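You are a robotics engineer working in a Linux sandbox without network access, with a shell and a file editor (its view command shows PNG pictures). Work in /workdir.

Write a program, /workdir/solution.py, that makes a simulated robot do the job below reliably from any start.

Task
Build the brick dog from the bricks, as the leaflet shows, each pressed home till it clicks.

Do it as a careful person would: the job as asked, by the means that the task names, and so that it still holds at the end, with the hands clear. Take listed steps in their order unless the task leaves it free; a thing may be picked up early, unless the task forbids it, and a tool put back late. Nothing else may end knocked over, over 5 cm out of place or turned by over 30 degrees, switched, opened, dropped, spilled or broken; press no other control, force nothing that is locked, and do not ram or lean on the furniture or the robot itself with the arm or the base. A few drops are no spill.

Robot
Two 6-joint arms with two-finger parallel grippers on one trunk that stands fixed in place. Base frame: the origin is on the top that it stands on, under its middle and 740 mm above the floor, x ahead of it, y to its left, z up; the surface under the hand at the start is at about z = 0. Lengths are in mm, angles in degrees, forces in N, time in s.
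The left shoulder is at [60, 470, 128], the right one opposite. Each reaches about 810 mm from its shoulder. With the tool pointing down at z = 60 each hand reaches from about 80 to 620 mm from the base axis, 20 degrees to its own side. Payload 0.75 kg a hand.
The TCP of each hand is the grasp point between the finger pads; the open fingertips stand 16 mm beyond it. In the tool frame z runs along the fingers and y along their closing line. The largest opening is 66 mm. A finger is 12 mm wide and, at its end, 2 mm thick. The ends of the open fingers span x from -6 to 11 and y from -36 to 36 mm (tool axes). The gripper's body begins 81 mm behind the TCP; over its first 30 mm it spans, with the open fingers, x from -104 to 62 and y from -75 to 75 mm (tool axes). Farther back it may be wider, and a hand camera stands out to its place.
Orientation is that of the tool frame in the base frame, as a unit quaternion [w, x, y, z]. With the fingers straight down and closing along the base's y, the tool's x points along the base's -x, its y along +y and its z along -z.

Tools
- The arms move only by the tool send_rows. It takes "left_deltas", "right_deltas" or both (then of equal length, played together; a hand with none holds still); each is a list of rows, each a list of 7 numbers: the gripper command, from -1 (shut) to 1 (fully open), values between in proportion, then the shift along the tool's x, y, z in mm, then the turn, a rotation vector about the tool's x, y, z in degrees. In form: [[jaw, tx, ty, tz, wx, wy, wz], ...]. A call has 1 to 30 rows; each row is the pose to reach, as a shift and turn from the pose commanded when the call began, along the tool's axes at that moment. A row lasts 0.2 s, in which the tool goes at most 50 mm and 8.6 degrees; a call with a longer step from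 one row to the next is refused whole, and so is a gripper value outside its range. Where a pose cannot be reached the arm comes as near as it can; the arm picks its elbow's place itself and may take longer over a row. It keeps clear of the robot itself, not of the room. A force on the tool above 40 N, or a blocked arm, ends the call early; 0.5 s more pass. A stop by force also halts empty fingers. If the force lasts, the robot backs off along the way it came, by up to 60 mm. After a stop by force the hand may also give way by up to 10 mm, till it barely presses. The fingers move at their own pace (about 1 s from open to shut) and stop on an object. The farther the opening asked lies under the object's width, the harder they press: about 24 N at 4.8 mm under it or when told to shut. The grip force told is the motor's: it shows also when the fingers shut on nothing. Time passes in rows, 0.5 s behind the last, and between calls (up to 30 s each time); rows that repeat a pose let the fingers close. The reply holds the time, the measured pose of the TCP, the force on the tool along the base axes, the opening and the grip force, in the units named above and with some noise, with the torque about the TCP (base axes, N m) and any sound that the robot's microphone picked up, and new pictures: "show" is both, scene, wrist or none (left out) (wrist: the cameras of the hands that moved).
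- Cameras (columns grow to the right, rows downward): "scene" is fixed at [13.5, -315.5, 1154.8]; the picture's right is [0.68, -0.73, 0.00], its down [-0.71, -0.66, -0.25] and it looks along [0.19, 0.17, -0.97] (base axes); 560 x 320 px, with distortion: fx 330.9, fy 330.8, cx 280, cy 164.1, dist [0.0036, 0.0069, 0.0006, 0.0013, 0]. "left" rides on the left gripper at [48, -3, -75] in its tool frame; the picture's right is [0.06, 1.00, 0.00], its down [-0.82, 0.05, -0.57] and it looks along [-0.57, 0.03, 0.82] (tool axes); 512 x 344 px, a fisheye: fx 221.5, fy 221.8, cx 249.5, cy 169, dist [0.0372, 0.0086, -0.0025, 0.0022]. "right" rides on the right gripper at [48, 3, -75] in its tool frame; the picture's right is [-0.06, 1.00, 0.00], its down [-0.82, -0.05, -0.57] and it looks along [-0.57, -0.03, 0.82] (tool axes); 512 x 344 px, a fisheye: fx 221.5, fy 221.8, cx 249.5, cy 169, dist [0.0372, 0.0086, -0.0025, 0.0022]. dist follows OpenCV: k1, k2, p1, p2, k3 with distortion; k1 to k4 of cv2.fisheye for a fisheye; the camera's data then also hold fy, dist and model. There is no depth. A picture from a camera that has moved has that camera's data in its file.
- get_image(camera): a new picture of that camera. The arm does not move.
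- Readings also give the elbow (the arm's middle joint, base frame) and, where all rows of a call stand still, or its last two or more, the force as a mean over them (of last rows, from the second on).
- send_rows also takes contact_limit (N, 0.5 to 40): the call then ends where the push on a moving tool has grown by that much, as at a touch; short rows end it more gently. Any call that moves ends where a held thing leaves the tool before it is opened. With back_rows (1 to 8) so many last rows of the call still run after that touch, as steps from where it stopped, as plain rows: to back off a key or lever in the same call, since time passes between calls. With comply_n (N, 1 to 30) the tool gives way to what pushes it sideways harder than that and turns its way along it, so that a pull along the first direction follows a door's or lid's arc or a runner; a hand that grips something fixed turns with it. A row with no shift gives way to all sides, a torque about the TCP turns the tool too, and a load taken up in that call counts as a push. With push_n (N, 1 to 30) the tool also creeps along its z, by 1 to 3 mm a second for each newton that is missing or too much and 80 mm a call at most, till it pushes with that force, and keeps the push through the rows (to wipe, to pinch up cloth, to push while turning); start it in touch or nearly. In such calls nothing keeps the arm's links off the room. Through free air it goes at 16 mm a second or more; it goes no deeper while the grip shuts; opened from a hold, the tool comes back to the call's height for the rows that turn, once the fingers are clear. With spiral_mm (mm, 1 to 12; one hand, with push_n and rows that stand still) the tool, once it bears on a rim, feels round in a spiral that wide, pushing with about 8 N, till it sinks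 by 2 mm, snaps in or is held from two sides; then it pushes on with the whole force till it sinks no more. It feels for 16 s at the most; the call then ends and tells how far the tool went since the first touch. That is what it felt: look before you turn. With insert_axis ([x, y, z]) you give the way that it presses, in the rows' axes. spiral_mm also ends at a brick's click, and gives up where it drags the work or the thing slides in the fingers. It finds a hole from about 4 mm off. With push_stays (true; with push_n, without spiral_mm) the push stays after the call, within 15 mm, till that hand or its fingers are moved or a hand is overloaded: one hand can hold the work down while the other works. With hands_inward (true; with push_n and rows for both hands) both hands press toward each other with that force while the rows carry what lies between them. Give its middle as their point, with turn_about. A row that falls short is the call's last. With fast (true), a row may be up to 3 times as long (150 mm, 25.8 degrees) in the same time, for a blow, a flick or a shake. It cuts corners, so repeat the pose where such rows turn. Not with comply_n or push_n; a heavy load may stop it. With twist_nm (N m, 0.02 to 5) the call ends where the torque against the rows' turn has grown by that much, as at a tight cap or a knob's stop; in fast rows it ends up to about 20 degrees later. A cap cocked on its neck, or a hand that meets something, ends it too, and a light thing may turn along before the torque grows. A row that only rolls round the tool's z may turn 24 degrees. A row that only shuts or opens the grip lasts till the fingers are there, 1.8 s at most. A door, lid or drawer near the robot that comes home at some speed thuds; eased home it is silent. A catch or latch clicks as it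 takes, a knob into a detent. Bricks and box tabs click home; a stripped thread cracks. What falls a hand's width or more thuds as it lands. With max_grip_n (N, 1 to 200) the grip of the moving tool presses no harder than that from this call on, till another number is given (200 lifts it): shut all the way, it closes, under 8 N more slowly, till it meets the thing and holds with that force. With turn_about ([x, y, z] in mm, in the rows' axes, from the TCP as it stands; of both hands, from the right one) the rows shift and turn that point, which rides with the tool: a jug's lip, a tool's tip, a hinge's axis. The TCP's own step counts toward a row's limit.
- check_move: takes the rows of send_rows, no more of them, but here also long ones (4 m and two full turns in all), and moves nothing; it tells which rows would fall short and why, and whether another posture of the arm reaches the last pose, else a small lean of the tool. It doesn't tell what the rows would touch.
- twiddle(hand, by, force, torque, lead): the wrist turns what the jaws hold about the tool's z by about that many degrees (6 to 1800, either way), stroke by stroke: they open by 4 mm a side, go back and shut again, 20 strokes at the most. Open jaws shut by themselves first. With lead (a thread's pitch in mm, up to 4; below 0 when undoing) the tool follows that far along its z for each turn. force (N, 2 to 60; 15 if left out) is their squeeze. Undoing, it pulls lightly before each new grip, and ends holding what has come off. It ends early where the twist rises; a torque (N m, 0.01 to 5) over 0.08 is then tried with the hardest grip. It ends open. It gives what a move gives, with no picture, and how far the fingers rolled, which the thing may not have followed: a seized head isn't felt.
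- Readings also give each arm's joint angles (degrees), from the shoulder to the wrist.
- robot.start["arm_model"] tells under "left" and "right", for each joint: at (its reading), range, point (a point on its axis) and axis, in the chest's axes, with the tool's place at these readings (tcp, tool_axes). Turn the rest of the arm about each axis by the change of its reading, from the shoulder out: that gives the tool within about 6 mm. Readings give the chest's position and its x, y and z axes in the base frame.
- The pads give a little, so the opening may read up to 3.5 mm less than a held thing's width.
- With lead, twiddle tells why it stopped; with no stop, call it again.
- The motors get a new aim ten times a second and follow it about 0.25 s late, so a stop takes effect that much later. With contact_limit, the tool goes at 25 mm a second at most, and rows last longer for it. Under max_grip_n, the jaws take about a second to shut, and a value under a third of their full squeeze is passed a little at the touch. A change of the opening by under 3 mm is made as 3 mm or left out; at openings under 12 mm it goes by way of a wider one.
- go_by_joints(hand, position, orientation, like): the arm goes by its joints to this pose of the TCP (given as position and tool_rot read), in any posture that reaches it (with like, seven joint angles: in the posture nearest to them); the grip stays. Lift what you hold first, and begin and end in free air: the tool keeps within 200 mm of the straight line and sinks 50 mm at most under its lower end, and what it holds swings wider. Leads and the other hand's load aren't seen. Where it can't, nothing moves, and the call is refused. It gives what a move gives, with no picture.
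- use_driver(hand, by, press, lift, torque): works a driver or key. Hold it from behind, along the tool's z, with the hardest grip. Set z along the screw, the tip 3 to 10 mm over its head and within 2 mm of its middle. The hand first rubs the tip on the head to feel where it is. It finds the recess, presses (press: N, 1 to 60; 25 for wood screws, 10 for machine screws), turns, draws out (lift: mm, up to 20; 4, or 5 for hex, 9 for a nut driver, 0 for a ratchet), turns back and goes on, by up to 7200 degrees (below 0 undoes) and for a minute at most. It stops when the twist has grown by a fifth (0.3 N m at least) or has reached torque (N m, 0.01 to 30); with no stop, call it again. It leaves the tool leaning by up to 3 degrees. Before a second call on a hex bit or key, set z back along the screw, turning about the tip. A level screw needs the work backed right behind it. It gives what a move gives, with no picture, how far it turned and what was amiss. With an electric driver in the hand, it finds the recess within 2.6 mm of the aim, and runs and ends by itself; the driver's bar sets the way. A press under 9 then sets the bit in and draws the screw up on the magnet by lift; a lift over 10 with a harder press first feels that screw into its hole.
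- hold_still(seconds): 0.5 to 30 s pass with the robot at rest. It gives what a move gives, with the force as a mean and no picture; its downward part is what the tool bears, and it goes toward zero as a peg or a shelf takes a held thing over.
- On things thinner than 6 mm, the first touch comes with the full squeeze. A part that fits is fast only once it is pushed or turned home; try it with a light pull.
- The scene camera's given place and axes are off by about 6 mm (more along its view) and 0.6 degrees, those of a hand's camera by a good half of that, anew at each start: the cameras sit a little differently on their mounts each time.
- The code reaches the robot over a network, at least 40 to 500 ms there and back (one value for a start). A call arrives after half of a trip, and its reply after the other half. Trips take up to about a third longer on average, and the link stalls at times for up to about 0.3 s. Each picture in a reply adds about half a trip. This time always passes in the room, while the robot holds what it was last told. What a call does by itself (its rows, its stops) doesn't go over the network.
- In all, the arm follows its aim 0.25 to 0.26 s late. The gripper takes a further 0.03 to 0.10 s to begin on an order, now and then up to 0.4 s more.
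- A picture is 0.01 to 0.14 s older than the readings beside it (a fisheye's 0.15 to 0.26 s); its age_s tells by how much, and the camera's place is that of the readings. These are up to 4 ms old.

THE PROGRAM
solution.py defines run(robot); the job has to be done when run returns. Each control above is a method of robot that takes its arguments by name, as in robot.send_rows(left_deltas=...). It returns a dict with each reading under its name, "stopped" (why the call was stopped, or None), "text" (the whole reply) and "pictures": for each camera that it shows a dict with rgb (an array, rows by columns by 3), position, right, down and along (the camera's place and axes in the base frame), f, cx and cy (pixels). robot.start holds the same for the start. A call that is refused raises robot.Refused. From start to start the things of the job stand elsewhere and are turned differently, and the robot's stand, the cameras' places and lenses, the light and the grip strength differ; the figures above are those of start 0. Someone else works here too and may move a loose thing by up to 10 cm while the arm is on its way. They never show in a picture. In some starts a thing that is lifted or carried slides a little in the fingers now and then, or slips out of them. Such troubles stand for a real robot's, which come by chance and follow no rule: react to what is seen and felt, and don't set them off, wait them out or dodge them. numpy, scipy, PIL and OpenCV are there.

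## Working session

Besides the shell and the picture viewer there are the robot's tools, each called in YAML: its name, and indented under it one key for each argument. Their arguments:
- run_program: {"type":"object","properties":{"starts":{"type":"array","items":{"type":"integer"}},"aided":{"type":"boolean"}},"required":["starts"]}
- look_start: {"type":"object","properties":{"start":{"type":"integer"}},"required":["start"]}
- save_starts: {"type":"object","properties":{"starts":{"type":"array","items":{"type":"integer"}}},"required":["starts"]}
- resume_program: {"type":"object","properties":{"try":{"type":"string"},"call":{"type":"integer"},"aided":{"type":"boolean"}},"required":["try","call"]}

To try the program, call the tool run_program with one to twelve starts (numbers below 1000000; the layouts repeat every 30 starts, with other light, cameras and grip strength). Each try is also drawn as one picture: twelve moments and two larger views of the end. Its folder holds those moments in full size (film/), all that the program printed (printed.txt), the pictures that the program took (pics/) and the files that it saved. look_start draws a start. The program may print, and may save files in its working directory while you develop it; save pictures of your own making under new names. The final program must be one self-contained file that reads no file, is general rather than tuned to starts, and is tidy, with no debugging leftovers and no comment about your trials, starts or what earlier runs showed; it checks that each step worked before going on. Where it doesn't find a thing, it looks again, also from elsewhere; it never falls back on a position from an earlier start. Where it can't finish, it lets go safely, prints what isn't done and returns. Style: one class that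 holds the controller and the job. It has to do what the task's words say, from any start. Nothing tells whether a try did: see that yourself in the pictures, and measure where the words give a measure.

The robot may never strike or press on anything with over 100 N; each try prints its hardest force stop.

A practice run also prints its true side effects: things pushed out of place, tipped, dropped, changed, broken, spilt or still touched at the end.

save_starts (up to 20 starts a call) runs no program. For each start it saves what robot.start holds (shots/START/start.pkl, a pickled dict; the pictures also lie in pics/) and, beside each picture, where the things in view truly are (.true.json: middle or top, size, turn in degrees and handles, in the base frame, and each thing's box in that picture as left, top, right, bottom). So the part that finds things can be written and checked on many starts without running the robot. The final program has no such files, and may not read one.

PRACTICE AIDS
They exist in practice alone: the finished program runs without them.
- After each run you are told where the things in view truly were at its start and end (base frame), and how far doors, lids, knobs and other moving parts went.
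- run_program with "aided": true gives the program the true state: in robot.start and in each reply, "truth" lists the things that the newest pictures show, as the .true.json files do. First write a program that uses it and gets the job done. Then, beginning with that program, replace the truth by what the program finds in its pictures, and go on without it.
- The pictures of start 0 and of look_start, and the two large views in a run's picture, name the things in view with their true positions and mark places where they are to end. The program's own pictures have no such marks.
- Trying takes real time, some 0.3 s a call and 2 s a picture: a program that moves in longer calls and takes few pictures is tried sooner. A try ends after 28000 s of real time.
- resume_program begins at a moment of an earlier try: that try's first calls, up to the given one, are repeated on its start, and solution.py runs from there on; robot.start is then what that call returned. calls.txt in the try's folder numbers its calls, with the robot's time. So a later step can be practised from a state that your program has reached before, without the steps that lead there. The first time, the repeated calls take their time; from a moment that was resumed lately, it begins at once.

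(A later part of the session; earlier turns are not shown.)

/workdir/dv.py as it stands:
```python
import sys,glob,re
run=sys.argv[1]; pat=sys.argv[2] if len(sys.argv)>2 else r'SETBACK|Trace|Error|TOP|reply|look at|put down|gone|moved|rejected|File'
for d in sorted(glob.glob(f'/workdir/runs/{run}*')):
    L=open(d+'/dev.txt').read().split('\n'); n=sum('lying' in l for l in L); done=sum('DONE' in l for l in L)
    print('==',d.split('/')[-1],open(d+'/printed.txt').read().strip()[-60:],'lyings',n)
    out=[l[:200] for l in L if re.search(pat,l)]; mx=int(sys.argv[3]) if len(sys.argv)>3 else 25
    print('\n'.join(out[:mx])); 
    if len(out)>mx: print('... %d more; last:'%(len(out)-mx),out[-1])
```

run_program:
  starts: [0,1,2]

```text
start 0: the program ran to its end; ended at 1258 s after 591 calls; force stops 0; side effects: none; picture: runs/022_start0/film.png
truly, at the start (base frame, mm): green base plate middle [302.0, -206.0, 5.0], turned 89.0 degrees; white two-by-four brick middle [417.0, -166.0, 12.0], turned 79.0 degrees; white two-by-four brick middle [180.0, -271.0, 12.0], turned 28.0 degrees; red round brick middle [248.0, -575.0, 12.0], turned -33.0 degrees; orange two-by-two brick middle [161.0, -353.0, 12.0], turned -154.0 degrees; orange two-by-two brick middle [300.0, -417.0, 12.0], turned 51.0 degrees; white two-by-eight brick middle [100.0, -116.0, 12.0], turned 19.0 degrees; orange two-by-two brick middle [314.0, -637.0, 12.0], turned -177.0 degrees; black two-by-three brick middle [162.0, 131.0, 12.0], turned 53.0 degrees; orange two-by-three brick middle [327.0, -61.0, 12.0], turned 41.0 degrees; orange two-by-two sloped brick middle [240.0, 117.0, 12.0], turned 65.0 degrees; blue two-by-three building plate middle [389.0, -401.0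, 5.0], turned -170.0 degrees; white one-by-two brick middle [303.0, 122.0, 12.0], turned -92.0 degrees; white two-by-four brick middle [423.0, -288.0, 12.0], turned -121.0 degrees; orange two-by-four brick middle [282.0, 270.0, 12.0], turned 83.0 degrees; black round plate middle [178.0, -500.0, 5.0], turned 95.0 degrees
truly, at the end (base frame, mm): green base plate middle [294.0, -212.0, 5.0], turned 86.0 degrees; white two-by-four brick middle [296.0, -180.0, 101.0], turned 87.0 degrees; white two-by-four brick middle [296.0, -180.0, 18.0], turned -4.0 degrees; red round brick middle [299.0, -132.0, 18.0], turned 86.0 degrees; orange two-by-two brick middle [290.0, -276.0, 76.0], turned -94.0 degrees; orange two-by-two brick middle [290.0, -276.0, 37.0], turned -4.0 degrees; white two-by-eight brick middle [293.0, -228.0, 57.0], turned 86.0 degrees; orange two-by-two brick middle [296.0, -180.0, 37.0], turned 86.0 degrees; black two-by-three brick middle [292.0, -236.0, 76.0], turned 86.0 degrees; orange two-by-three brick middle [295.0, -188.0, 76.0], turned 86.0 degrees; orange two-by-two sloped brick middle [290.0, -276.0, 95.0], turned 86.0 degrees; white one-by-two brick middle [289.0, -283.0, 114.0], turned 177.0 degrees; white two-by-four brick middle [290.0, -276.0, 18.0], turned 176.0 degrees; orange two-by-four brick middle [295.0, -196.0, 121.0], turned -4.0 degrees; black round plate middle [178.0, -500.0, 5.0], turned 95.0 degrees; orange two-by-two brick middle [543.0, 267.0, 12.0], turned 76.0 degrees
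parts 14 clicks 14 t 1257.9 cpu 119

start 1: the program ran to its end; ended at 2319 s after 693 calls; force stops 0; side effects: none; picture: runs/022_start1/film.png
truly, at the start (base frame, mm): green base plate middle [322.0, -6.0, 5.0], turned -93.0 degrees; white two-by-four brick middle [179.0, -53.0, 12.0], turned -53.0 degrees; white two-by-four brick middle [424.0, -215.0, 12.0], turned 106.0 degrees; red round brick middle [326.0, -209.0, 12.0], turned -128.0 degrees; orange two-by-two brick middle [258.0, -372.0, 12.0], turned -96.0 degrees; orange two-by-two brick middle [181.0, -171.0, 12.0], turned 37.0 degrees; white two-by-eight brick middle [492.0, 328.0, 12.0], turned -110.0 degrees; orange two-by-two brick middle [115.0, -186.0, 12.0], turned 105.0 degrees; black two-by-three brick middle [443.0, -87.0, 12.0], turned -13.0 degrees; orange two-by-three brick middle [331.0, 231.0, 12.0], turned 55.0 degrees; orange two-by-two sloped brick middle [242.0, 160.0, 12.0], turned -127.0 degrees; blue two-by-three building plate middle [99.0, -268.0, 5.0], turned 138.0 degrees; white one-by-two brick middle [364.0, 306.0, 12.0], turned 171.0 degrees; white two-by-four brick middle [230.0, -469.0, 12.0], turned 177.0 degrees; orange two-by-four brick middle [193.0, 300.0, 12.0], turned -77.0 degrees; black round plate middle [419.0, -414.0, 5.0], turned -66.0 degrees
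truly, at the end (base frame, mm): green base plate middle [202.0, 103.0, 18.0], turned -7.0 degrees; white two-by-four brick middle [138.0, 108.0, 31.0], turned 83.0 degrees; white two-by-four brick middle [233.0, 95.0, 31.0], turned 83.0 degrees; red round brick middle [280.0, 89.0, 31.0], turned -7.0 degrees; orange two-by-two brick middle [258.0, -372.0, 12.0], turned -96.0 degrees; orange two-by-two brick middle [181.0, -171.0, 12.0], turned 37.0 degrees; white two-by-eight brick middle [183.0, 89.0, 71.0], turned 172.0 degrees; orange two-by-two brick middle [232.0, 90.0, 49.0], turned 83.0 degrees; black two-by-three brick middle [443.0, -87.0, 12.0], turned -13.0 degrees; orange two-by-three brick middle [331.0, 231.0, 12.0], turned 55.0 degrees; orange two-by-two sloped brick middle [115.0, 265.0, 12.0], turned -36.0 degrees; blue two-by-three building plate middle [99.0, -268.0, 5.0], turned 138.0 degrees; white one-by-two brick middle [364.0, 306.0, 12.0], turned 171.0 degrees; white two-by-four brick middle [230.0, -469.0, 12.0], turned 177.0 degrees; orange two-by-four brick middle [193.0, 300.0, 12.0], turned -77.0 degrees; black round plate middle [419.0, -414.0, 5.0], turned -66.0 degrees
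parts 5 clicks 5 t 2318.8 cpu 339

start 2: the program ran to its end; ended at 2299 s after 690 calls; force stops 0; side effects: beagle is still touched; picture: runs/022_start2/film.png
truly, at the start (base frame, mm): green base plate middle [243.0, 126.0, 5.0], turned 97.0 degrees; white two-by-four brick middle [305.0, -319.0, 12.0], turned -86.0 degrees; white two-by-four brick middle [156.0, -15.0, 12.0], turned 177.0 degrees; red round brick middle [63.0, -276.0, 12.0], turned -39.0 degrees; orange two-by-two brick middle [272.0, -192.0, 12.0], turned -58.0 degrees; orange two-by-two brick middle [139.0, -218.0, 12.0], turned 119.0 degrees; white two-by-eight brick middle [438.0, 118.0, 12.0], turned -151.0 degrees; orange two-by-two brick middle [355.0, -403.0, 12.0], turned -140.0 degrees; black two-by-three brick middle [208.0, 370.0, 12.0], turned -42.0 degrees; orange two-by-three brick middle [343.0, -203.0, 12.0], turned -144.0 degrees; orange two-by-two sloped brick middle [335.0, 286.0, 12.0], turned -35.0 degrees; blue two-by-three building plate middle [547.0, -436.0, 5.0], turned -83.0 degrees; white one-by-two brick middle [356.0, 217.0, 12.0], turned -42.0 degrees; white two-by-four brick middle [374.0, -49.0, 12.0], turned -31.0 degrees; orange two-by-four brick middle [456.0, 23.0, 12.0], turned -11.0 degrees; black round plate middle [210.0, -345.0, 5.0], turned -60.0 degrees
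truly, at the end (base frame, mm): green base plate middle [298.0, 343.0, 161.0], turned -180.0 degrees; white two-by-four brick middle [329.0, 343.0, 175.0], turned 90.0 degrees; white two-by-four brick middle [233.0, 342.0, 170.0], turned -90.0 degrees; red round brick middle [377.0, 343.0, 178.0], turned 91.0 degrees; orange two-by-two brick middle [328.0, 343.0, 194.0], turned 1.0 degrees; orange two-by-two brick middle [139.0, -218.0, 12.0], turned 119.0 degrees; white two-by-eight brick middle [279.0, 342.0, 214.0], turned -180.0 degrees; orange two-by-two brick middle [355.0, -403.0, 12.0], turned -140.0 degrees; black two-by-three brick middle [208.0, 370.0, 12.0], turned -42.0 degrees; orange two-by-three brick middle [343.0, -203.0, 12.0], turned -144.0 degrees; orange two-by-two sloped brick middle [335.0, 286.0, 12.0], turned -35.0 degrees; blue two-by-three building plate middle [547.0, -436.0, 5.0], turned -83.0 degrees; white one-by-two brick middle [356.0, 217.0, 12.0], turned -42.0 degrees; white two-by-four brick middle [374.0, -49.0, 12.0], turned -31.0 degrees; orange two-by-four brick middle [456.0, 23.0, 12.0], turned -11.0 degrees; black round plate middle [210.0, -345.0, 5.0], turned -60.0 degrees
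parts 5 clicks 5 t 2298.8 cpu 327
```

```bash
cd /workdir && python dv.py 022
```

```text
== 022_start0 parts 14 clicks 14 t 1257.9 cpu 119 lyings 21
[28 79]   gone white 1x2 [ 542.04 -297.15   71.49] False
[28 79]   gone white 1x2 [ 540.26 -269.41  -85.18] False
[51 125] TOP PRESS standing [ 0.03  0.12  2.71 -0.05  0.4  -0.26]
[154 340]   dog moved [ 296.07 -212.94  448.78] [ 294.7  -205.19   88.51]
[248 542]   dog moved [ 294.3  -212.92   88.23] [ 286.65 -213.32   85.33]
[356 780] put down
[410 910] put down
[443 994]   reply None ["right hand out of reach, approached as far as the arm can: row 4 (row 4: the arm would meet the robot's body; short by 6.0 mm and 1.0 degrees)"]
[443 994] SETBACK a move was stopped
[451 1009]   reply None ["right hand out of reach, approached as far as the arm can: row 1 (row 1: the arm would meet the robot's body; short by 3.0 mm and 0.0 degrees)"]
[451 1009] SETBACK a move was stopped
[459 1024]   reply None ["right hand out of reach, approached as far as the arm can: row 2 (row 2: the arm would meet the robot's body; short by 6.0 mm and 0.0 degrees)"]
[459 1024] SETBACK a move was stopped
[467 1038]   reply None ["right hand out of reach, approached as far as the arm can: row 2 (row 2: the arm would meet the robot's body; short by 7.0 mm and 0.0 degrees)"]
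[467 1038] SETBACK a move was stopped
[475 1052]   reply None ["right hand out of reach, approached as far as the arm can: row 4 (row 4: the arm would meet the robot's body; short by 7.0 mm and 1.0 degrees)"]
[475 1052] SETBACK a move was stopped
[483 1067]   reply None ["right hand out of reach, approached as far as the arm can: row 1 (row 1: the arm would meet the robot's body; short by 3.0 mm and 0.0 degrees)"]
[483 1067] SETBACK a move was stopped
[491 1080]   reply None ["right hand out of reach, approached as far as the arm can: row 4 (row 4: the arm would meet the robot's body; short by 6.0 mm and 1.0 degrees)"]
[491 1080] SETBACK a move was stopped
[499 1095]   reply None ["right hand out of reach, approached as far as the arm can: row 2 (row 2: the arm would meet the robot's body; short by 7.0 mm and 0.0 degrees)"]
[499 1095] SETBACK a move was stopped
[507 1109]   reply None ["right hand out of reach, approached as far as the arm can: row 4 (row 4: the arm would meet the robot's body; short by 7.0 mm and 1.0 degrees)"]
[507 1109] SETBACK a move was stopped
... 26 more; last: RuntimeError: the black round is not on
== 022_start1 parts 5 clicks 5 t 2318.8 cpu 339 lyings 13
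[27 83]   gone white 1x2 [ 586.72 -177.85   81.22] False
[123 290] TOP PRESS standing [ 0.08  0.21  0.35  0.13 -0.06 -0.01]
[191 456] SETBACK the plate is not where it was
[192 458] look at [316.32  -7.49] 230
[193 461] look at [316.32  -7.49] 230
[194 467] look at [316.32  -7.49] 230
[214 539]   gone black round [192.61 284.53  13.33] False
[219 557] SETBACK the plate is not to be found
[219 557] look at [316.3   -7.49] 230
[220 563] look at [316.3   -7.49] 230
[221 569] look at [316.3   -7.49] 230
[246 661] SETBACK the plate is not to be found
[246 661] look at [316.29  -7.45] 230
[247 666] look at [316.29  -7.45] 230
[248 672] look at [316.29  -7.45] 230
[273 762] SETBACK the plate is not to be found
[273 762] look at [316.31  -7.51] 230
[274 768] look at [316.31  -7.51] 230
[275 774] look at [316.31  -7.51] 230
[300 864] SETBACK the plate is not to be found
[300 864] look at [316.34  -7.55] 230
[301 870] look at [316.34  -7.55] 230
[302 876] look at [316.34  -7.55] 230
[327 965] SETBACK the plate is not to be found
[327 965] look at [316.36  -7.57] 230
... 68 more; last: RuntimeError: the white 2x8 is not on
== 022_start2 parts 5 clicks 5 t 2298.8 cpu 327 lyings 9
[27 80]   gone white 1x2 [ 598.51 -210.74   79.89] False
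[51 130]   dog moved [247.85 122.88 635.8 ] [248.21 137.44 -84.21]
[52 132]   dog moved [247.97 132.6  -84.27] [250.36 125.37 -85.36]
[177 416]   rejected base 0.51 627 [-3.35 -0.84  7.17 -0.07  0.85  0.06]
[177 416] SETBACK the plate is not where it was
[178 419] look at [247.21 121.72] 230
[179 421] look at [247.18 121.8 ] 230
[180 427] look at [247.19 121.79] 230
[205 516] SETBACK the plate is not to be found
[205 516] look at [247.09 121.83] 230
[206 521] look at [247.11 121.81] 230
[207 526] look at [247.13 121.79] 230
[232 614] SETBACK the plate is not to be found
[232 614] look at [247.16 121.73] 230
[233 619] look at [247.16 121.7 ] 230
[234 625] look at [247.18 121.69] 230
[259 713] SETBACK the plate is not to be found
[259 713] look at [247.2  121.75] 230
[260 718] look at [247.21 121.74] 230
[261 724] look at [247.23 121.73] 230
[286 812] SETBACK the plate is not to be found
[286 812] look at [247.25 121.73] 230
[287 817] look at [247.27 121.73] 230
[288 823] look at [247.29 121.73] 230
[313 912] SETBACK the plate is not to be found
... 60 more; last: RuntimeError: the white 2x8 is not on
```

```bash
cd /workdir; ls; cat mk.sh; wc -l src/*
```

```text
core.py
dev.py
dv.py
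explib.py
lv.py
mk.sh
pics
plot.py
rect.py
runs
shots
solution.py
src
start0
t1.py
t10.py
t11.py
t12.py
t13.py
t2.py
t3.py
t4.py
t5.py
t6.py
t7.py
t8.py
t9.py
tmp
tools.py
cd /workdir; cat src/v0.py src/k0.py src/d0.py src/g0.py src/p0.py src/j0.py src/j1.py > core.py; cat core.py src/dev_tail.py > solution.py; cd tmp; python -c "import sys; sys.path.insert(0,'..'); import solution"
   165 src/c0.py
   119 src/d0.py
    81 src/dev_tail.py
    27 src/e0.py
    29 src/e1.py
    79 src/g0.py
   388 src/j0.py
   404 src/j1.py
    51 src/k0.py
    32 src/p0.py
    23 src/r1.py
    11 src/r2.py
    38 src/r3.py
    20 src/r4.py
     8 src/r5.py
    38 src/r6.py
   376 src/v0.py
  1889 total
```

```bash
cd /workdir; cat src/v0*.py src/k0*.py src/p0*.py
```

```text
import cv2
import numpy as np
from types import SimpleNamespace as Record
from functools import lru_cache
from itertools import product
from scipy.ndimage import gaussian_filter
from scipy.spatial import ConvexHull
from scipy.spatial.transform import Rotation

PITCH, BRICK, PLATE, GAP = 16.0, 19.2, 6.4, 0.1
STUD_HEIGHT, STUD_RADIUS, STUD_BORE, SLOPE_LIP = 4.3, 4.7, 2.9, 4.0
KINDS = {
    'base': ('green', 12, 6, PLATE, 'box'),
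    'red round': ('red', 2, 2, BRICK, 'round'),
    'white 2x4': ('white', 4, 2, BRICK, 'box'),
    'white 2x8': ('white', 8, 2, BRICK, 'box'),
    'white 1x2': ('white', 1, 2, BRICK, 'box'),
    'orange 2x2': ('orange', 2, 2, BRICK, 'box'),
    'orange 2x3': ('orange', 3, 2, BRICK, 'box'),
    'orange 2x4': ('orange', 4, 2, BRICK, 'box'),
    'orange slope': ('orange', 2, 2, BRICK, 'slope'),
    'black 2x3': ('black', 3, 2, BRICK, 'box'),
    'black round': ('black', 2, 2, PLATE, 'round'),
    'black slope': ('black', 2, 2, BRICK, 'slope'),
    'blue plate': ('blue', 3, 2, PLATE, 'box'),
}

COLOURS = {
    'wood': (1.0, 1.0, 1.0), 'green': (0.04, 0.58, 0.22), 'white': (1.3, 1.9, 3.3), 'orange': (1.3, 0.42, 0.035),
    'red': (0.66, 0.045, 0.035), 'blue': (0.02, 0.15, 1.38), 'black': (0.04, 0.052, 0.085),
}
GLARE = (0.53, 1.0, 2.3)
CHANNEL = {name: i for i, name in enumerate(COLOURS)}
TABLE_LOW, TABLE_STEP, TABLE_SIZE = np.array([-3.6, -3.6, -5.0]), np.array([0.05, 0.05, 0.25]), np.array([144, 144, 28])

def pose(position=(0, 0, 0), rotation=None):
    T = np.eye(4)
    T[:3, 3] = position
    if rotation is not None:
        T[:3, :3] = rotation
    return T

def turn(x=0.0, y=0.0, z=0.0):
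    return Rotation.from_rotvec([x, y, z], degrees=True).as_matrix()

def flat(x, y, z, yaw):
    return pose((x, y, z), turn(z=yaw))

def inverse(T):
    return pose(-T[:3, :3].T @ T[:3, 3], T[:3, :3].T)

def apply(T, points):
    return points @ T[:3, :3].T + T[:3, 3]

def from_twist(v):
    return pose(v[:3], turn(*v[3:]))

def to_twist(T):
    return np.r_[T[:3, 3], Rotation.from_matrix(T[:3, :3]).as_rotvec(degrees=True)]

def unit(v):
    return v / np.maximum(np.linalg.norm(v, axis=-1, keepdims=True), 1e-9)

def project(view, p):
    x, y, z = p[..., 0], p[..., 1], p[..., 2]
    k = view.dist
    if view.fisheye:
        r = np.hypot(x, y) + 1e-9
        a = np.arctan2(r, z)
        a2 = a * a
        s = a * (1 + a2 * (k[0] + a2 * (k[1] + a2 * (k[2] + a2 * k[3])))) / r
        u, v = x * s, y * s
    else:
        z = np.maximum(z, 1.0)
        x, y = x / z, y / z
        r2 = np.minimum(x * x + y * y, 4.0)
        s = 1 + r2 * (k[0] + r2 * (k[1] + r2 * k[4]))
        u = x * s + 2 * k[2] * x * y + k[3] * (r2 + 2 * x * x)
        v = y * s + k[2] * (r2 + 2 * y * y) + 2 * k[3] * x * y
    return np.stack([view.K[0, 0] * u + view.K[0, 2], view.K[1, 1] * v + view.K[1, 2]], -1)

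def rays(view, uv):
    undistort = cv2.fisheye.undistortPoints if view.fisheye else cv2.undistortPoints
    n = undistort(np.asarray(uv, float).reshape(-1, 1, 2), view.K, view.dist).reshape(-1, 2)
    return unit(np.c_[n, np.ones(len(n))])

def colour_cell(relative):
    l = np.log(relative)
    key = np.stack([l[..., 0] - l[..., 1], l[..., 2] - l[..., 1], l.mean(-1)], -1)
    cell = np.clip(((key - TABLE_LOW) / TABLE_STEP).astype(int), 0, TABLE_SIZE - 1)
    return np.ravel_multi_index(tuple(np.moveaxis(cell, -1, 0)), TABLE_SIZE)

@lru_cache(None)
def colour_table():
    rng, count, layers = np.random.default_rng(0), 200000, []
    for name, albedo in COLOURS.items():
        wood = name == 'wood'
        light = np.where(rng.random(count) < (0.8 if wood else 0.5), rng.normal(0, 0.3, count), rng.normal(-0.8, 0.55, count))
        shade = np.exp(light[:, None] + np.minimum(light, 0.3)[:, None] * np.array([-0.1, 0, 0.16] if name != 'black' else [-0.04, 0, 0.04]))
        gloss = np.exp(np.minimum(rng.normal(-4.5, 1.2 if wood else 2.1, count) + light, -1.7 if wood else 0.5))
        value = shade * albedo + gloss[:, None] * GLARE
        value *= np.exp(rng.normal(0, 0.05, (count, 1)) * [-0.5, 0, 1] + rng.normal(0, 0.02, (count, 3)))
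        value = np.maximum(value + rng.normal(0, 0.003, (count, 3)) * [0.5, 1, 2.5], 0) + np.array([0.001, 0.002, 0.005])
        cells = np.bincount(colour_cell(value), minlength=TABLE_SIZE.prod()).reshape(TABLE_SIZE).astype(np.float32)
        layers.append((gaussian_filter(cells, 0.7) + 0.02 * gaussian_filter(cells, (3, 3, 1.5)) + 1e-5) * (3 if wood else 1))
    table = np.stack(layers, -1).reshape(-1, len(COLOURS))
    return table / table.sum(1, keepdims=True)

def colour_maps(view):
    linear = (cv2.GaussianBlur(view.rgb.astype(np.float32), (0, 0), 0.6) / 255 + 0.02) ** 2.2
    x, y = np.meshgrid(np.arange(0, 520, 8.0), np.arange(-640, 400, 8.0))
    uv = project(view, apply(inverse(view.camera), np.c_[x.ravel(), y.ravel(), np.zeros(x.size)]))
    uv = np.vstack([uv, np.mgrid[130:390:8, 10:150:8].reshape(2, -1).T]) if view.fisheye else uv
    pixels = sample(linear, uv[sample(view.usable, uv, cv2.INTER_NEAREST) > 0])
    pixels = pixels[pixels[:, 1] > 0.03]
    chroma = np.log(pixels[:, ::2] / pixels[:, 1:2])
    centre = np.log([1.9, 0.4])
    for radius in (0.35, 0.2, 0.15):
        near = np.linalg.norm(chroma - centre, axis=1) < radius
        if near.sum() < 10:
            break
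        centre = np.median(chroma[near], 0)
    level = np.median(pixels[near, 1]) if near.any() else 0.18
    wood = level * np.exp([centre[0], 0, centre[1]])
    chances = colour_table()[colour_cell(linear / wood)]
    return [np.ascontiguousarray(chances[..., k]) for k in range(len(COLOURS))]

def make_view(picture, camera=None):
    axes = np.array([picture['right'], picture['down'], picture['along']], float).T
    view = Record(rgb=np.ascontiguousarray(picture['rgb'][..., :3]), fisheye=picture.get('model') == 'fisheye',
                  dist=np.array(picture.get('dist', np.zeros(5)), float),
                  K=np.array([[picture['f'], 0, picture['cx']], [0, picture.get('fy', picture['f']), picture['cy']], [0, 0, 1.0]]),
                  camera=pose(picture['position'], Rotation.from_matrix(axes).as_matrix()) if camera is None else camera)
    tone = cv2.GaussianBlur(np.sqrt(view.rgb.astype(np.float32) + 8) * 20, (0, 0), 0.6)
    view.gx = cv2.Scharr(tone, cv2.CV_32F, 1, 0) / 32
    view.gy = cv2.Scharr(tone, cv2.CV_32F, 0, 1) / 32
    h, w = view.rgb.shape[:2]
    view.usable = np.zeros((h, w), np.uint8)
    view.usable[2:-2, 2:-2] = 1
    if view.fisheye:
        v, u = np.mgrid[:h, :w]
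        view.usable[np.hypot(u - picture['cx'], v - picture['cy']) > 255] = 0
    view.colour = colour_maps(view)
    return view

def sample(image, uv, mode=cv2.INTER_LINEAR):
    if uv.size == 0:
        return np.zeros(uv.shape[:-1] + image.shape[2:], image.dtype)
    grid = uv.reshape(-1, uv.shape[-2], 2).astype(np.float32)
    out = cv2.remap(image, grid, None, mode, borderMode=cv2.BORDER_CONSTANT)
    return out.reshape(uv.shape[:-1] + image.shape[2:])

def ring(radius, z, count):
    a = (np.arange(count) + 0.5) * 2 * np.pi / count
    out = np.c_[np.cos(a), np.sin(a), np.zeros(count)]
    return out * radius + [0, 0, z], np.c_[-out[:, 1], out[:, 0], out[:, 2]], out

def line(a, b, spacing=1.6):
    a, b = np.array(a, float), np.array(b, float)
    length = np.linalg.norm(b - a)
    count = max(1, int((length - 2) / spacing))
    s = (length / 2 + (np.arange(count) - (count - 1) / 2) * spacing) / length
    return a + s[:, None] * (b - a), np.tile((b - a) / length, (count, 1))

@lru_cache(None)
def shape(kind):
    colour, nx, ny, height, form = KINDS[kind]
    a, b = nx * PITCH / 2 - GAP, ny * PITCH / 2 - GAP
    studs = np.array([[(i - (nx - 1) / 2) * PITCH, (j - (ny - 1) / 2) * PITCH, height]
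                      for i in range(1 if form == 'slope' else nx) for j in range(ny)])
    planes = [[0, 0, 1, height], [0, 0, -1, 0]]
    if form == 'round':
        edges = [ring(a, z, 60)[:2] for z in (0, height)]
        planes += [[*n, a] for n in ring(a, 0, 24)[2]]
        corners = np.vstack([ring(a, z, 24)[0] for z in (0, height)])
    else:
        side = [(-a, 0), (a, 0), (a, height), (-a, height)]
        planes += [[1, 0, 0, a], [-1, 0, 0, a], [0, 1, 0, b], [0, -1, 0, b]]
        if form == 'slope':
            side[2:3] = [(a, SLOPE_LIP), (0, height)]
            n = unit(np.array([height - SLOPE_LIP, 0, a]))
            planes.append([*n, n[2] * height])
        edges = [line((x, -b, z), (x, b, z)) for x, z in side]
        edges += [line((p[0], y, p[1]), (q[0], y, q[1])) for y in (-b, b) for p, q in zip(side, side[1:] + side[:1])]
        corners = np.array([(x, y, z) for x, z in side for y in (-b, b)])
    tags = [np.zeros(sum(len(e[0]) for e in edges), int)]
    for stud in studs:
        for tag, (radius, z, count) in enumerate([(STUD_RADIUS, STUD_HEIGHT, 12), (STUD_BORE, STUD_HEIGHT, 10), (STUD_RADIUS, 0, 12)], 1):
            p, t, _ = ring(radius, z, count)
            edges.append((p + stud, t)); tags.append(np.full(count, tag))
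    return Record(kind=kind, colour=colour, form=form, height=height, half=np.array([a, b]), studs=studs, corners=corners,
                  planes=np.array(planes, float), points=np.vstack([e[0] for e in edges]),
                  tangents=np.vstack([e[1] for e in edges]), tags=np.concatenate(tags))

def behind_solid(planes, points, eye, margin=0.15):
    at_point = points @ planes[:, :3].T - planes[:, 3] + margin
    at_eye = planes[:, :3] @ eye - planes[:, 3] + margin
    slope = at_eye - at_point
    s = -at_point / np.where(np.abs(slope) < 1e-9, 1e-9, slope)
    enter = np.where(slope < 0, s, 0).max(1)
    leave = np.where(slope >= 0, s, 1).min(1)
    return np.maximum(enter, 0) < np.minimum(leave, 1)

def behind_studs(studs, points, eye):
    ray = eye - points
    rise = np.maximum(ray[:, 2], 1e-6)
    low = np.maximum((studs[0, 2] - points[:, 2]) / rise, 0)
    high = (studs[0, 2] + STUD_HEIGHT - 0.1 - points[:, 2]) / rise
    hidden = np.zeros(len(points), bool)
    i = np.flatnonzero(high > low)
    to_stud = studs[None, :, :2] - points[i, None, :2]
    d = ray[i, None, :2]
    s = np.clip((to_stud * d).sum(2) / ((d * d).sum(2) + 1e-9), low[i, None], high[i, None])
    hidden[i] = (((to_stud - s[..., None] * d) ** 2).sum(2) < (STUD_RADIUS - 0.1) ** 2).any(1)
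    return hidden

def visible_edges(view, T, parts, covers=(), studs=True):
    """parts, covers: (shape, pose in the model's frame); T: model to camera."""
    eye = inverse(T)[:3, 3]
    points, tangents, owner, tags = [], [], [], []
    for index, (s, place) in enumerate(parts):
        use = (s.tags == 0) | studs
        p, t, g = s.points[use], s.tangents[use], s.tags[use]
        if s.form == 'round':
            e = apply(inverse(place), eye)
            for sign in (-1, 1):
                angle = np.arctan2(e[1], e[0]) + sign * np.arccos(min(1, s.half[0] / (np.hypot(*e[:2]) + 1e-9)))
                x, y = s.half[0] * np.cos(angle), s.half[0] * np.sin(angle)
                lp, lt = line((x, y, 0), (x, y, s.height))
                p, t, g = np.vstack([p, lp]), np.vstack([t, lt]), np.r_[g, np.zeros(len(lp), int)]
        points.append(apply(place, p)); tangents.append(t @ place[:3, :3].T)
        owner.append(np.full(len(p), index)); tags.append(g)
    points, tangents, owner, tags = np.vstack(points), np.vstack(tangents), np.concatenate(owner), np.concatenate(tags)
    keep = np.flatnonzero(sample(view.usable, project(view, apply(T, points)), cv2.INTER_NEAREST) > 0)
    for s, place in list(parts)[::-1] + list(covers):
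        back = inverse(place)
        p, e = apply(back, points[keep]), apply(back, eye)
        hidden = behind_solid(s.planes, p, e)
        if len(s.studs):
            hidden |= behind_studs(s.studs, p, e)
        keep = keep[~hidden]
    return Record(points=points[keep], tangents=tangents[keep], owner=owner[keep], tags=tags[keep])

def linearise(view, T, edges):
    p = apply(T, edges.points)
    uv = project(view, p)
    J = np.stack([(project(view, p + 0.01 * T[:3, k]) - uv) / 0.01 for k in range(3)], -1)
    t = unit(np.einsum('nij,nj->ni', J, edges.tangents))
    normal = np.c_[-t[:, 1], t[:, 0]]
    row = np.einsum('ni,nij->nj', normal, J)
    return uv, normal, np.c_[row, np.cross(edges.points, row) * np.pi / 180]

def edge_strength(view, uv, normal):
    gx, gy = sample(view.gx, uv), sample(view.gy, uv)
    across = ((gx * normal[..., :1] + gy * normal[..., 1:]) ** 2).sum(-1)
    total = (gx * gx + gy * gy).sum(-1) + 1e-6
    return np.sqrt(across) * across / total

def nearest_edges(view, uv, normal, reach):
    s = np.arange(-reach - 1, reach + 1.01, 0.5)
    g = edge_strength(view, uv[:, None] + s[:, None] * normal[:, None], normal[:, None])
    mid = g[:, 1:-1]
    peak = (mid >= g[:, :-2]) & (mid > g[:, 2:])
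    merit = peak * mid / (mid + 8) * np.exp(-0.5 * (s[1:-1] / (0.7 * reach)) ** 2)
    k = merit.argmax(1); i = np.arange(len(k))
    a, b, c = g[i, k], g[i, k + 1], g[i, k + 2]
    offset = s[k + 1] + 0.5 * np.clip((a - c) / (2 * np.minimum(a - 2 * b + c, -1e-6)), -0.5, 0.5)
    return offset, (merit[i, k] > 0) * b * b / (b * b + 25)

def fit_edges(view, T, parts, covers, spread, reaches=(4, 4, 3, 3, 2, 2, 1.5, 1.5, 1.5)):
    """Fits the model to the picture's edges. 'free' and H give the fit without the prior, for the filter."""
    start, stiffness = T, np.diag(1 / np.array(spread, float) ** 2)
    edges = visible_edges(view, T, parts, covers)
    if len(edges.points) < 20:
        return Record(T=T, match=0.0, count=0, uv=np.zeros((0, 2)))
    for reach in reaches:
        uv, normal, A = linearise(view, T, edges)
        offset, trust = nearest_edges(view, uv, normal, reach)
        step, H = solve_step(A, offset, trust, stiffness, to_twist(inverse(start) @ T), reach)
        T = T @ from_twist(step)
    merit = trust * np.exp(-0.5 * ((offset - A @ step) / 0.5) ** 2)
    H = H - stiffness + np.eye(6) / 15 ** 2
    free = T @ from_twist(np.linalg.solve(H, stiffness @ to_twist(inverse(start) @ T)))
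    return Record(T=T, free=free, H=H, match=float(merit.mean()), count=len(merit), uv=uv, merit=merit, edges=edges)

def first_colour(parts, eye, directions):
    nearest, colour = np.full(len(directions), np.inf), np.zeros(len(directions), int)
    for s, place in parts:
        back = inverse(place)
        at_eye = s.planes[:, :3] @ apply(back, eye) - s.planes[:, 3]
        slope = directions @ back[:3, :3].T @ s.planes[:, :3].T
        reach = -at_eye / np.where(np.abs(slope) < 1e-9, 1e-9, slope)
        enter, leave = np.where(slope < 0, reach, 0).max(1), np.where(slope >= 0, reach, np.inf).min(1)
        hit = (enter < leave) & (enter < nearest)
        nearest[hit], colour[hit] = enter[hit], CHANNEL.get(s.colour, -1)
    return colour

def colour_borders(view, T, parts, covers=()):
    edges = visible_edges(view, T, parts, covers, studs=False)
    eye = inverse(T)[:3, 3]
    side = unit(np.cross(edges.points - eye, edges.tangents)) * 0.8
    plus, minus = (first_colour(list(parts) + list(covers), eye, edges.points + s - eye) for s in (side, -side))
    keep = (plus != minus) & (plus >= 0) & (minus >= 0)
    return Record(points=edges.points[keep], tangents=edges.tangents[keep], plus=plus[keep], minus=minus[keep])

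def nearest_borders(view, uv, normal, borders, reach):
    width = 6
    s = np.arange(-reach - width, reach + width + 1.0)
    path = uv[:, None] + s[:, None] * normal[:, None]
    rows = np.arange(len(uv))
    chances = np.stack([sample(c, path) for c in view.colour]) * sample(view.usable, path, cv2.INTER_NEAREST)
    ahead, behind = chances[borders.plus, rows], chances[borders.minus, rows]
    total = np.cumsum(np.c_[np.zeros(len(uv)), ahead - behind], 1)
    k = np.arange(width, len(s) - width + 1)
    merit = np.minimum(total[:, k + width] - total[:, k], total[:, k] * -1 + total[:, k - width]) / width
    place = s[k] - 0.5
    best = (merit * np.exp(-0.5 * (place / (1.2 * reach)) ** 2)).argmax(1)
    return place[best], np.clip(merit[rows, best], 0, 1)

def solve_step(A, offset, trust, stiffness, drift, reach):
    step = np.zeros(6)
    for scale in (reach, reach / 2, reach / 3):
        w = trust / (1 + ((offset - A @ step) / scale) ** 2) ** 2
        H = A.T @ (A * w[:, None]) + stiffness
        step = np.linalg.solve(H, A.T @ (w * offset) - stiffness @ drift)
    return step, H

def fit_borders(view, T, parts, covers=(), spread=(10, 10, 5, 2, 2, 5), reaches=(30, 20, 12, 8, 5, 5)):
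    start, stiffness = T, np.diag(1 / np.array(spread, float) ** 2)
    for index, reach in enumerate(reaches):
        if index % 2 == 0:
            borders = colour_borders(view, T, parts, covers)
        if len(borders.points) < 8:
            return Record(T=T, match=0.0)
        uv, normal, A = linearise(view, T, borders)
        offset, trust = nearest_borders(view, uv, normal, borders, reach)
        step, _ = solve_step(A, offset, trust / reach, stiffness, to_twist(inverse(start) @ T), reach)
        T = T @ from_twist(step)
    return Record(T=T, match=float(np.mean(trust * np.exp(-0.5 * ((offset - A @ step) / 2) ** 2))))

TIP_FRONT, TIP_BACK, TIP_OUTER = (8.0, -0.07, 16.0), (-1.8, -0.07, 16.0), (8.0, 1.6, 16.0)
ROOT_BACK, ROOT_OUTER = (-27.7, 7.1, -55.0), (18.0, 24.3, -35.0)
FINGER_HULLS = (
    [(8.6, 0.1, 16.6), (-2.6, 0.1, 16.6), (8.6, 2.3, 16.6), (-2.6, 2.3, 16.6), (-29, 6.5, -55), (23, 3, -48), (21, 31, -48), (-29, 40, -55)],
    [(x, y, z) for x, z in ((17, -27), (31, -34), (40, -60), (-30, -60)) for y in (4, 90)],
)

@lru_cache(None)
def finger_shapes():
    shapes = []
    for corners in FINGER_HULLS:
        for side in (-1, 1):
            faces = np.unique(ConvexHull(np.array(corners, float) * [1, side, 1]).equations.round(5), axis=0)
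            shapes.append((Record(planes=faces * [1, 1, 1, -1], studs=(), colour='finger'), side))
    return shapes

def finger_covers(tool, width):
    return [(s, tool @ pose((0, side * width / 2, 0))) for s, side in finger_shapes()]

def fit_fingers(view, T, width):
    lines = [line(TIP_FRONT, TIP_BACK, 0.4)]
    for tip, root in ((TIP_BACK, ROOT_BACK), (TIP_OUTER, ROOT_OUTER)):
        lines.append(line(tip, np.add(tip, 0.8 * np.subtract(root, tip))))
    points, tangents = (np.vstack([l[k] for l in lines]) for k in (0, 1))
    points = points + [0, width / 2, 0]
    edges = Record(points=np.vstack([points, points * [1, -1, 1]]), tangents=np.vstack([tangents, tangents * [1, -1, 1]]))
    stiffness, fits = np.diag(1 / np.array([8, 8, 8, 0.3, 0.3, 0.3]) ** 2), []
    for shift in [(x, y, z) for x in (-5, 0, 5) for y in (-3, 3) for z in (-7, 0, 7)]:
        guess = T @ pose(shift)
        for reach in (10, 10, 8, 6, 4, 3, 2, 2, 1.5):
            uv, normal, A = linearise(view, guess, edges)
            offset, trust = nearest_edges(view, uv, normal, reach)
            step, _ = solve_step(A, offset, trust, stiffness, to_twist(inverse(T) @ guess), reach)
            guess = guess @ from_twist(step)
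        fits.append(Record(T=guess, match=float(np.mean(trust * np.exp(-0.5 * ((offset - A @ step) / 0.5) ** 2)))))
    return max(fits, key=lambda f: f.match)

JOINTS = [0, 1, 3, 4, 5, 6]
OPENING, WRIST, STRETCH = 66.0, 200.0, 602.0
DOWN = np.diag([-1.0, 1.0, -1.0])

def quaternion_pose(position, q):
    return pose(position, Rotation.from_quat([q[1], q[2], q[3], q[0]]).as_matrix())

def heading(T):
    return np.degrees(np.arctan2(T[1, 0], T[0, 0]))

def wrap(angle, period=360.0):
    return (angle + period / 2) % period - period / 2

def make_chain(data, chest):
    points = apply(chest, np.array(data['point'], float)[JOINTS])
    axes = unit(np.array(data['axis'], float)[JOINTS] @ chest[:3, :3].T)
    crosses = np.array([np.cross(np.eye(3), a) for a in axes])
    tool = chest @ pose(data['tcp'], Rotation.from_matrix(np.array(data['tool_axes'], float).T).as_matrix())
    return Record(points=points, axes=axes, crosses=crosses, tool=tool, shoulder=points[1],
                  at=np.array(data['at'], float)[JOINTS], limits=np.array(data['range'], float)[JOINTS])

def forward(chain, q):
    R, p, points, axes = np.eye(3), np.zeros(3), np.empty((6, 3)), np.empty((6, 3))
    for k, angle in enumerate(np.radians(q - chain.at)):
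        points[k], axes[k] = R @ chain.points[k] + p, R @ chain.axes[k]
        R = R @ (np.eye(3) + np.sin(angle) * chain.crosses[k] + (1 - np.cos(angle)) * chain.crosses[k] @ chain.crosses[k])
        p = points[k] - R @ chain.points[k]
    T = pose(p, R) @ chain.tool
    return T, np.vstack([np.cross(axes, T[:3, 3] - points).T * np.pi / 180, axes.T])

def pose_gap(target, T):
    return np.r_[target[:3, 3] - T[:3, 3], Rotation.from_matrix(target[:3, :3] @ T[:3, :3].T).as_rotvec(degrees=True)]

def solve_joints(chain, target, seed=None):
    if seed is None:
        def bearing(T):
            return np.degrees(np.arctan2(*(T[:3, 3] - chain.shoulder)[1::-1]))
        seed = np.array([chain.at[0], 0, 90, 0, 90, 0.0])
        seed[0] = wrap(seed[0] + (bearing(target) - bearing(chain.tool)) * chain.axes[0, 2])
        T, J = forward(chain, seed)
        seed[5] = wrap(heading(target) - heading(T)) * np.sign(J[5, 5])
    q = np.array(seed, float)
    for _ in range(30):
        T, J = forward(chain, q)
        gap = pose_gap(target, T)
        if np.abs(gap).max() < 0.002:
            return q
        step = np.linalg.solve(J.T @ J + 1e-4 * np.eye(6), J.T @ gap)
        q += step * min(1.0, 20 / np.abs(step).max())
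    return None

LEAFLET = (  # piece; its middle in studs from the plate's middle, toward the nose and to the side; its level in plates; its turn
    ('white 2x4', -4, 0, 1, 90), ('white 2x4', 2, 0, 1, 90), ('red round', 5, 0, 1, 0),
    ('orange 2x2', -4, 0, 4, 0), ('orange 2x2', 2, 0, 4, 0),
    ('white 2x8', -1, 0, 7, 0),
    ('orange 2x3', 1.5, 0, 10, 0), ('black 2x3', -1.5, 0, 10, 0), ('orange 2x2', -4, 0, 10, 0),
    ('blue plate', 1.5, 0, 13, 0), ('orange slope', -4, 0, 13, 0),
    ('white 2x4', 2, 0, 14, 0), ('white 1x2', -4.5, 0, 16, 0),
    ('orange 2x4', 1, 0, 17, 90), ('black round', 3, 0, 17, 0),
    ('orange 2x2', 1, 0, 20, 0),
    ('black slope', 1, -2, 20, -90), ('black slope', 1, 2, 20, 90),
)

def leaflet_steps():
    """The steps, each with the direction that leads away from a piece already beside it."""
    steps = []
    for number, (kind, x, y, level, yaw) in enumerate(LEAFLET):
        step = Record(number=number, kind=kind, site=flat(x * PITCH, y * PITCH, level * PLATE, yaw), away=np.zeros(2), clicked=False)
        for other in steps:
            offset = step.site[:3, 3] - other.site[:3, 3]
            span = sum(np.abs(s.site[:2, :2]) @ shape(s.kind).half for s in (step, other))
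            if offset[2] == 0 and (np.abs(offset[:2]) < span + 1).all():
                step.away = unit(offset[:2])
        steps.append(step)
    return steps

def lying_of(step, gap):
    """How a piece lies that is off its site by gap: at worst aside, and on average shifted and above."""
    studs = shape(step.kind).studs * [1, 1, 0]
    moved = apply(gap, studs) - studs
    return Record(aside=np.linalg.norm(moved[:, :2], axis=1).max(), shift=step.site[:2, :2] @ moved[:, :2].mean(0),
                  above=moved[:, 2].mean(), gap=gap)
```

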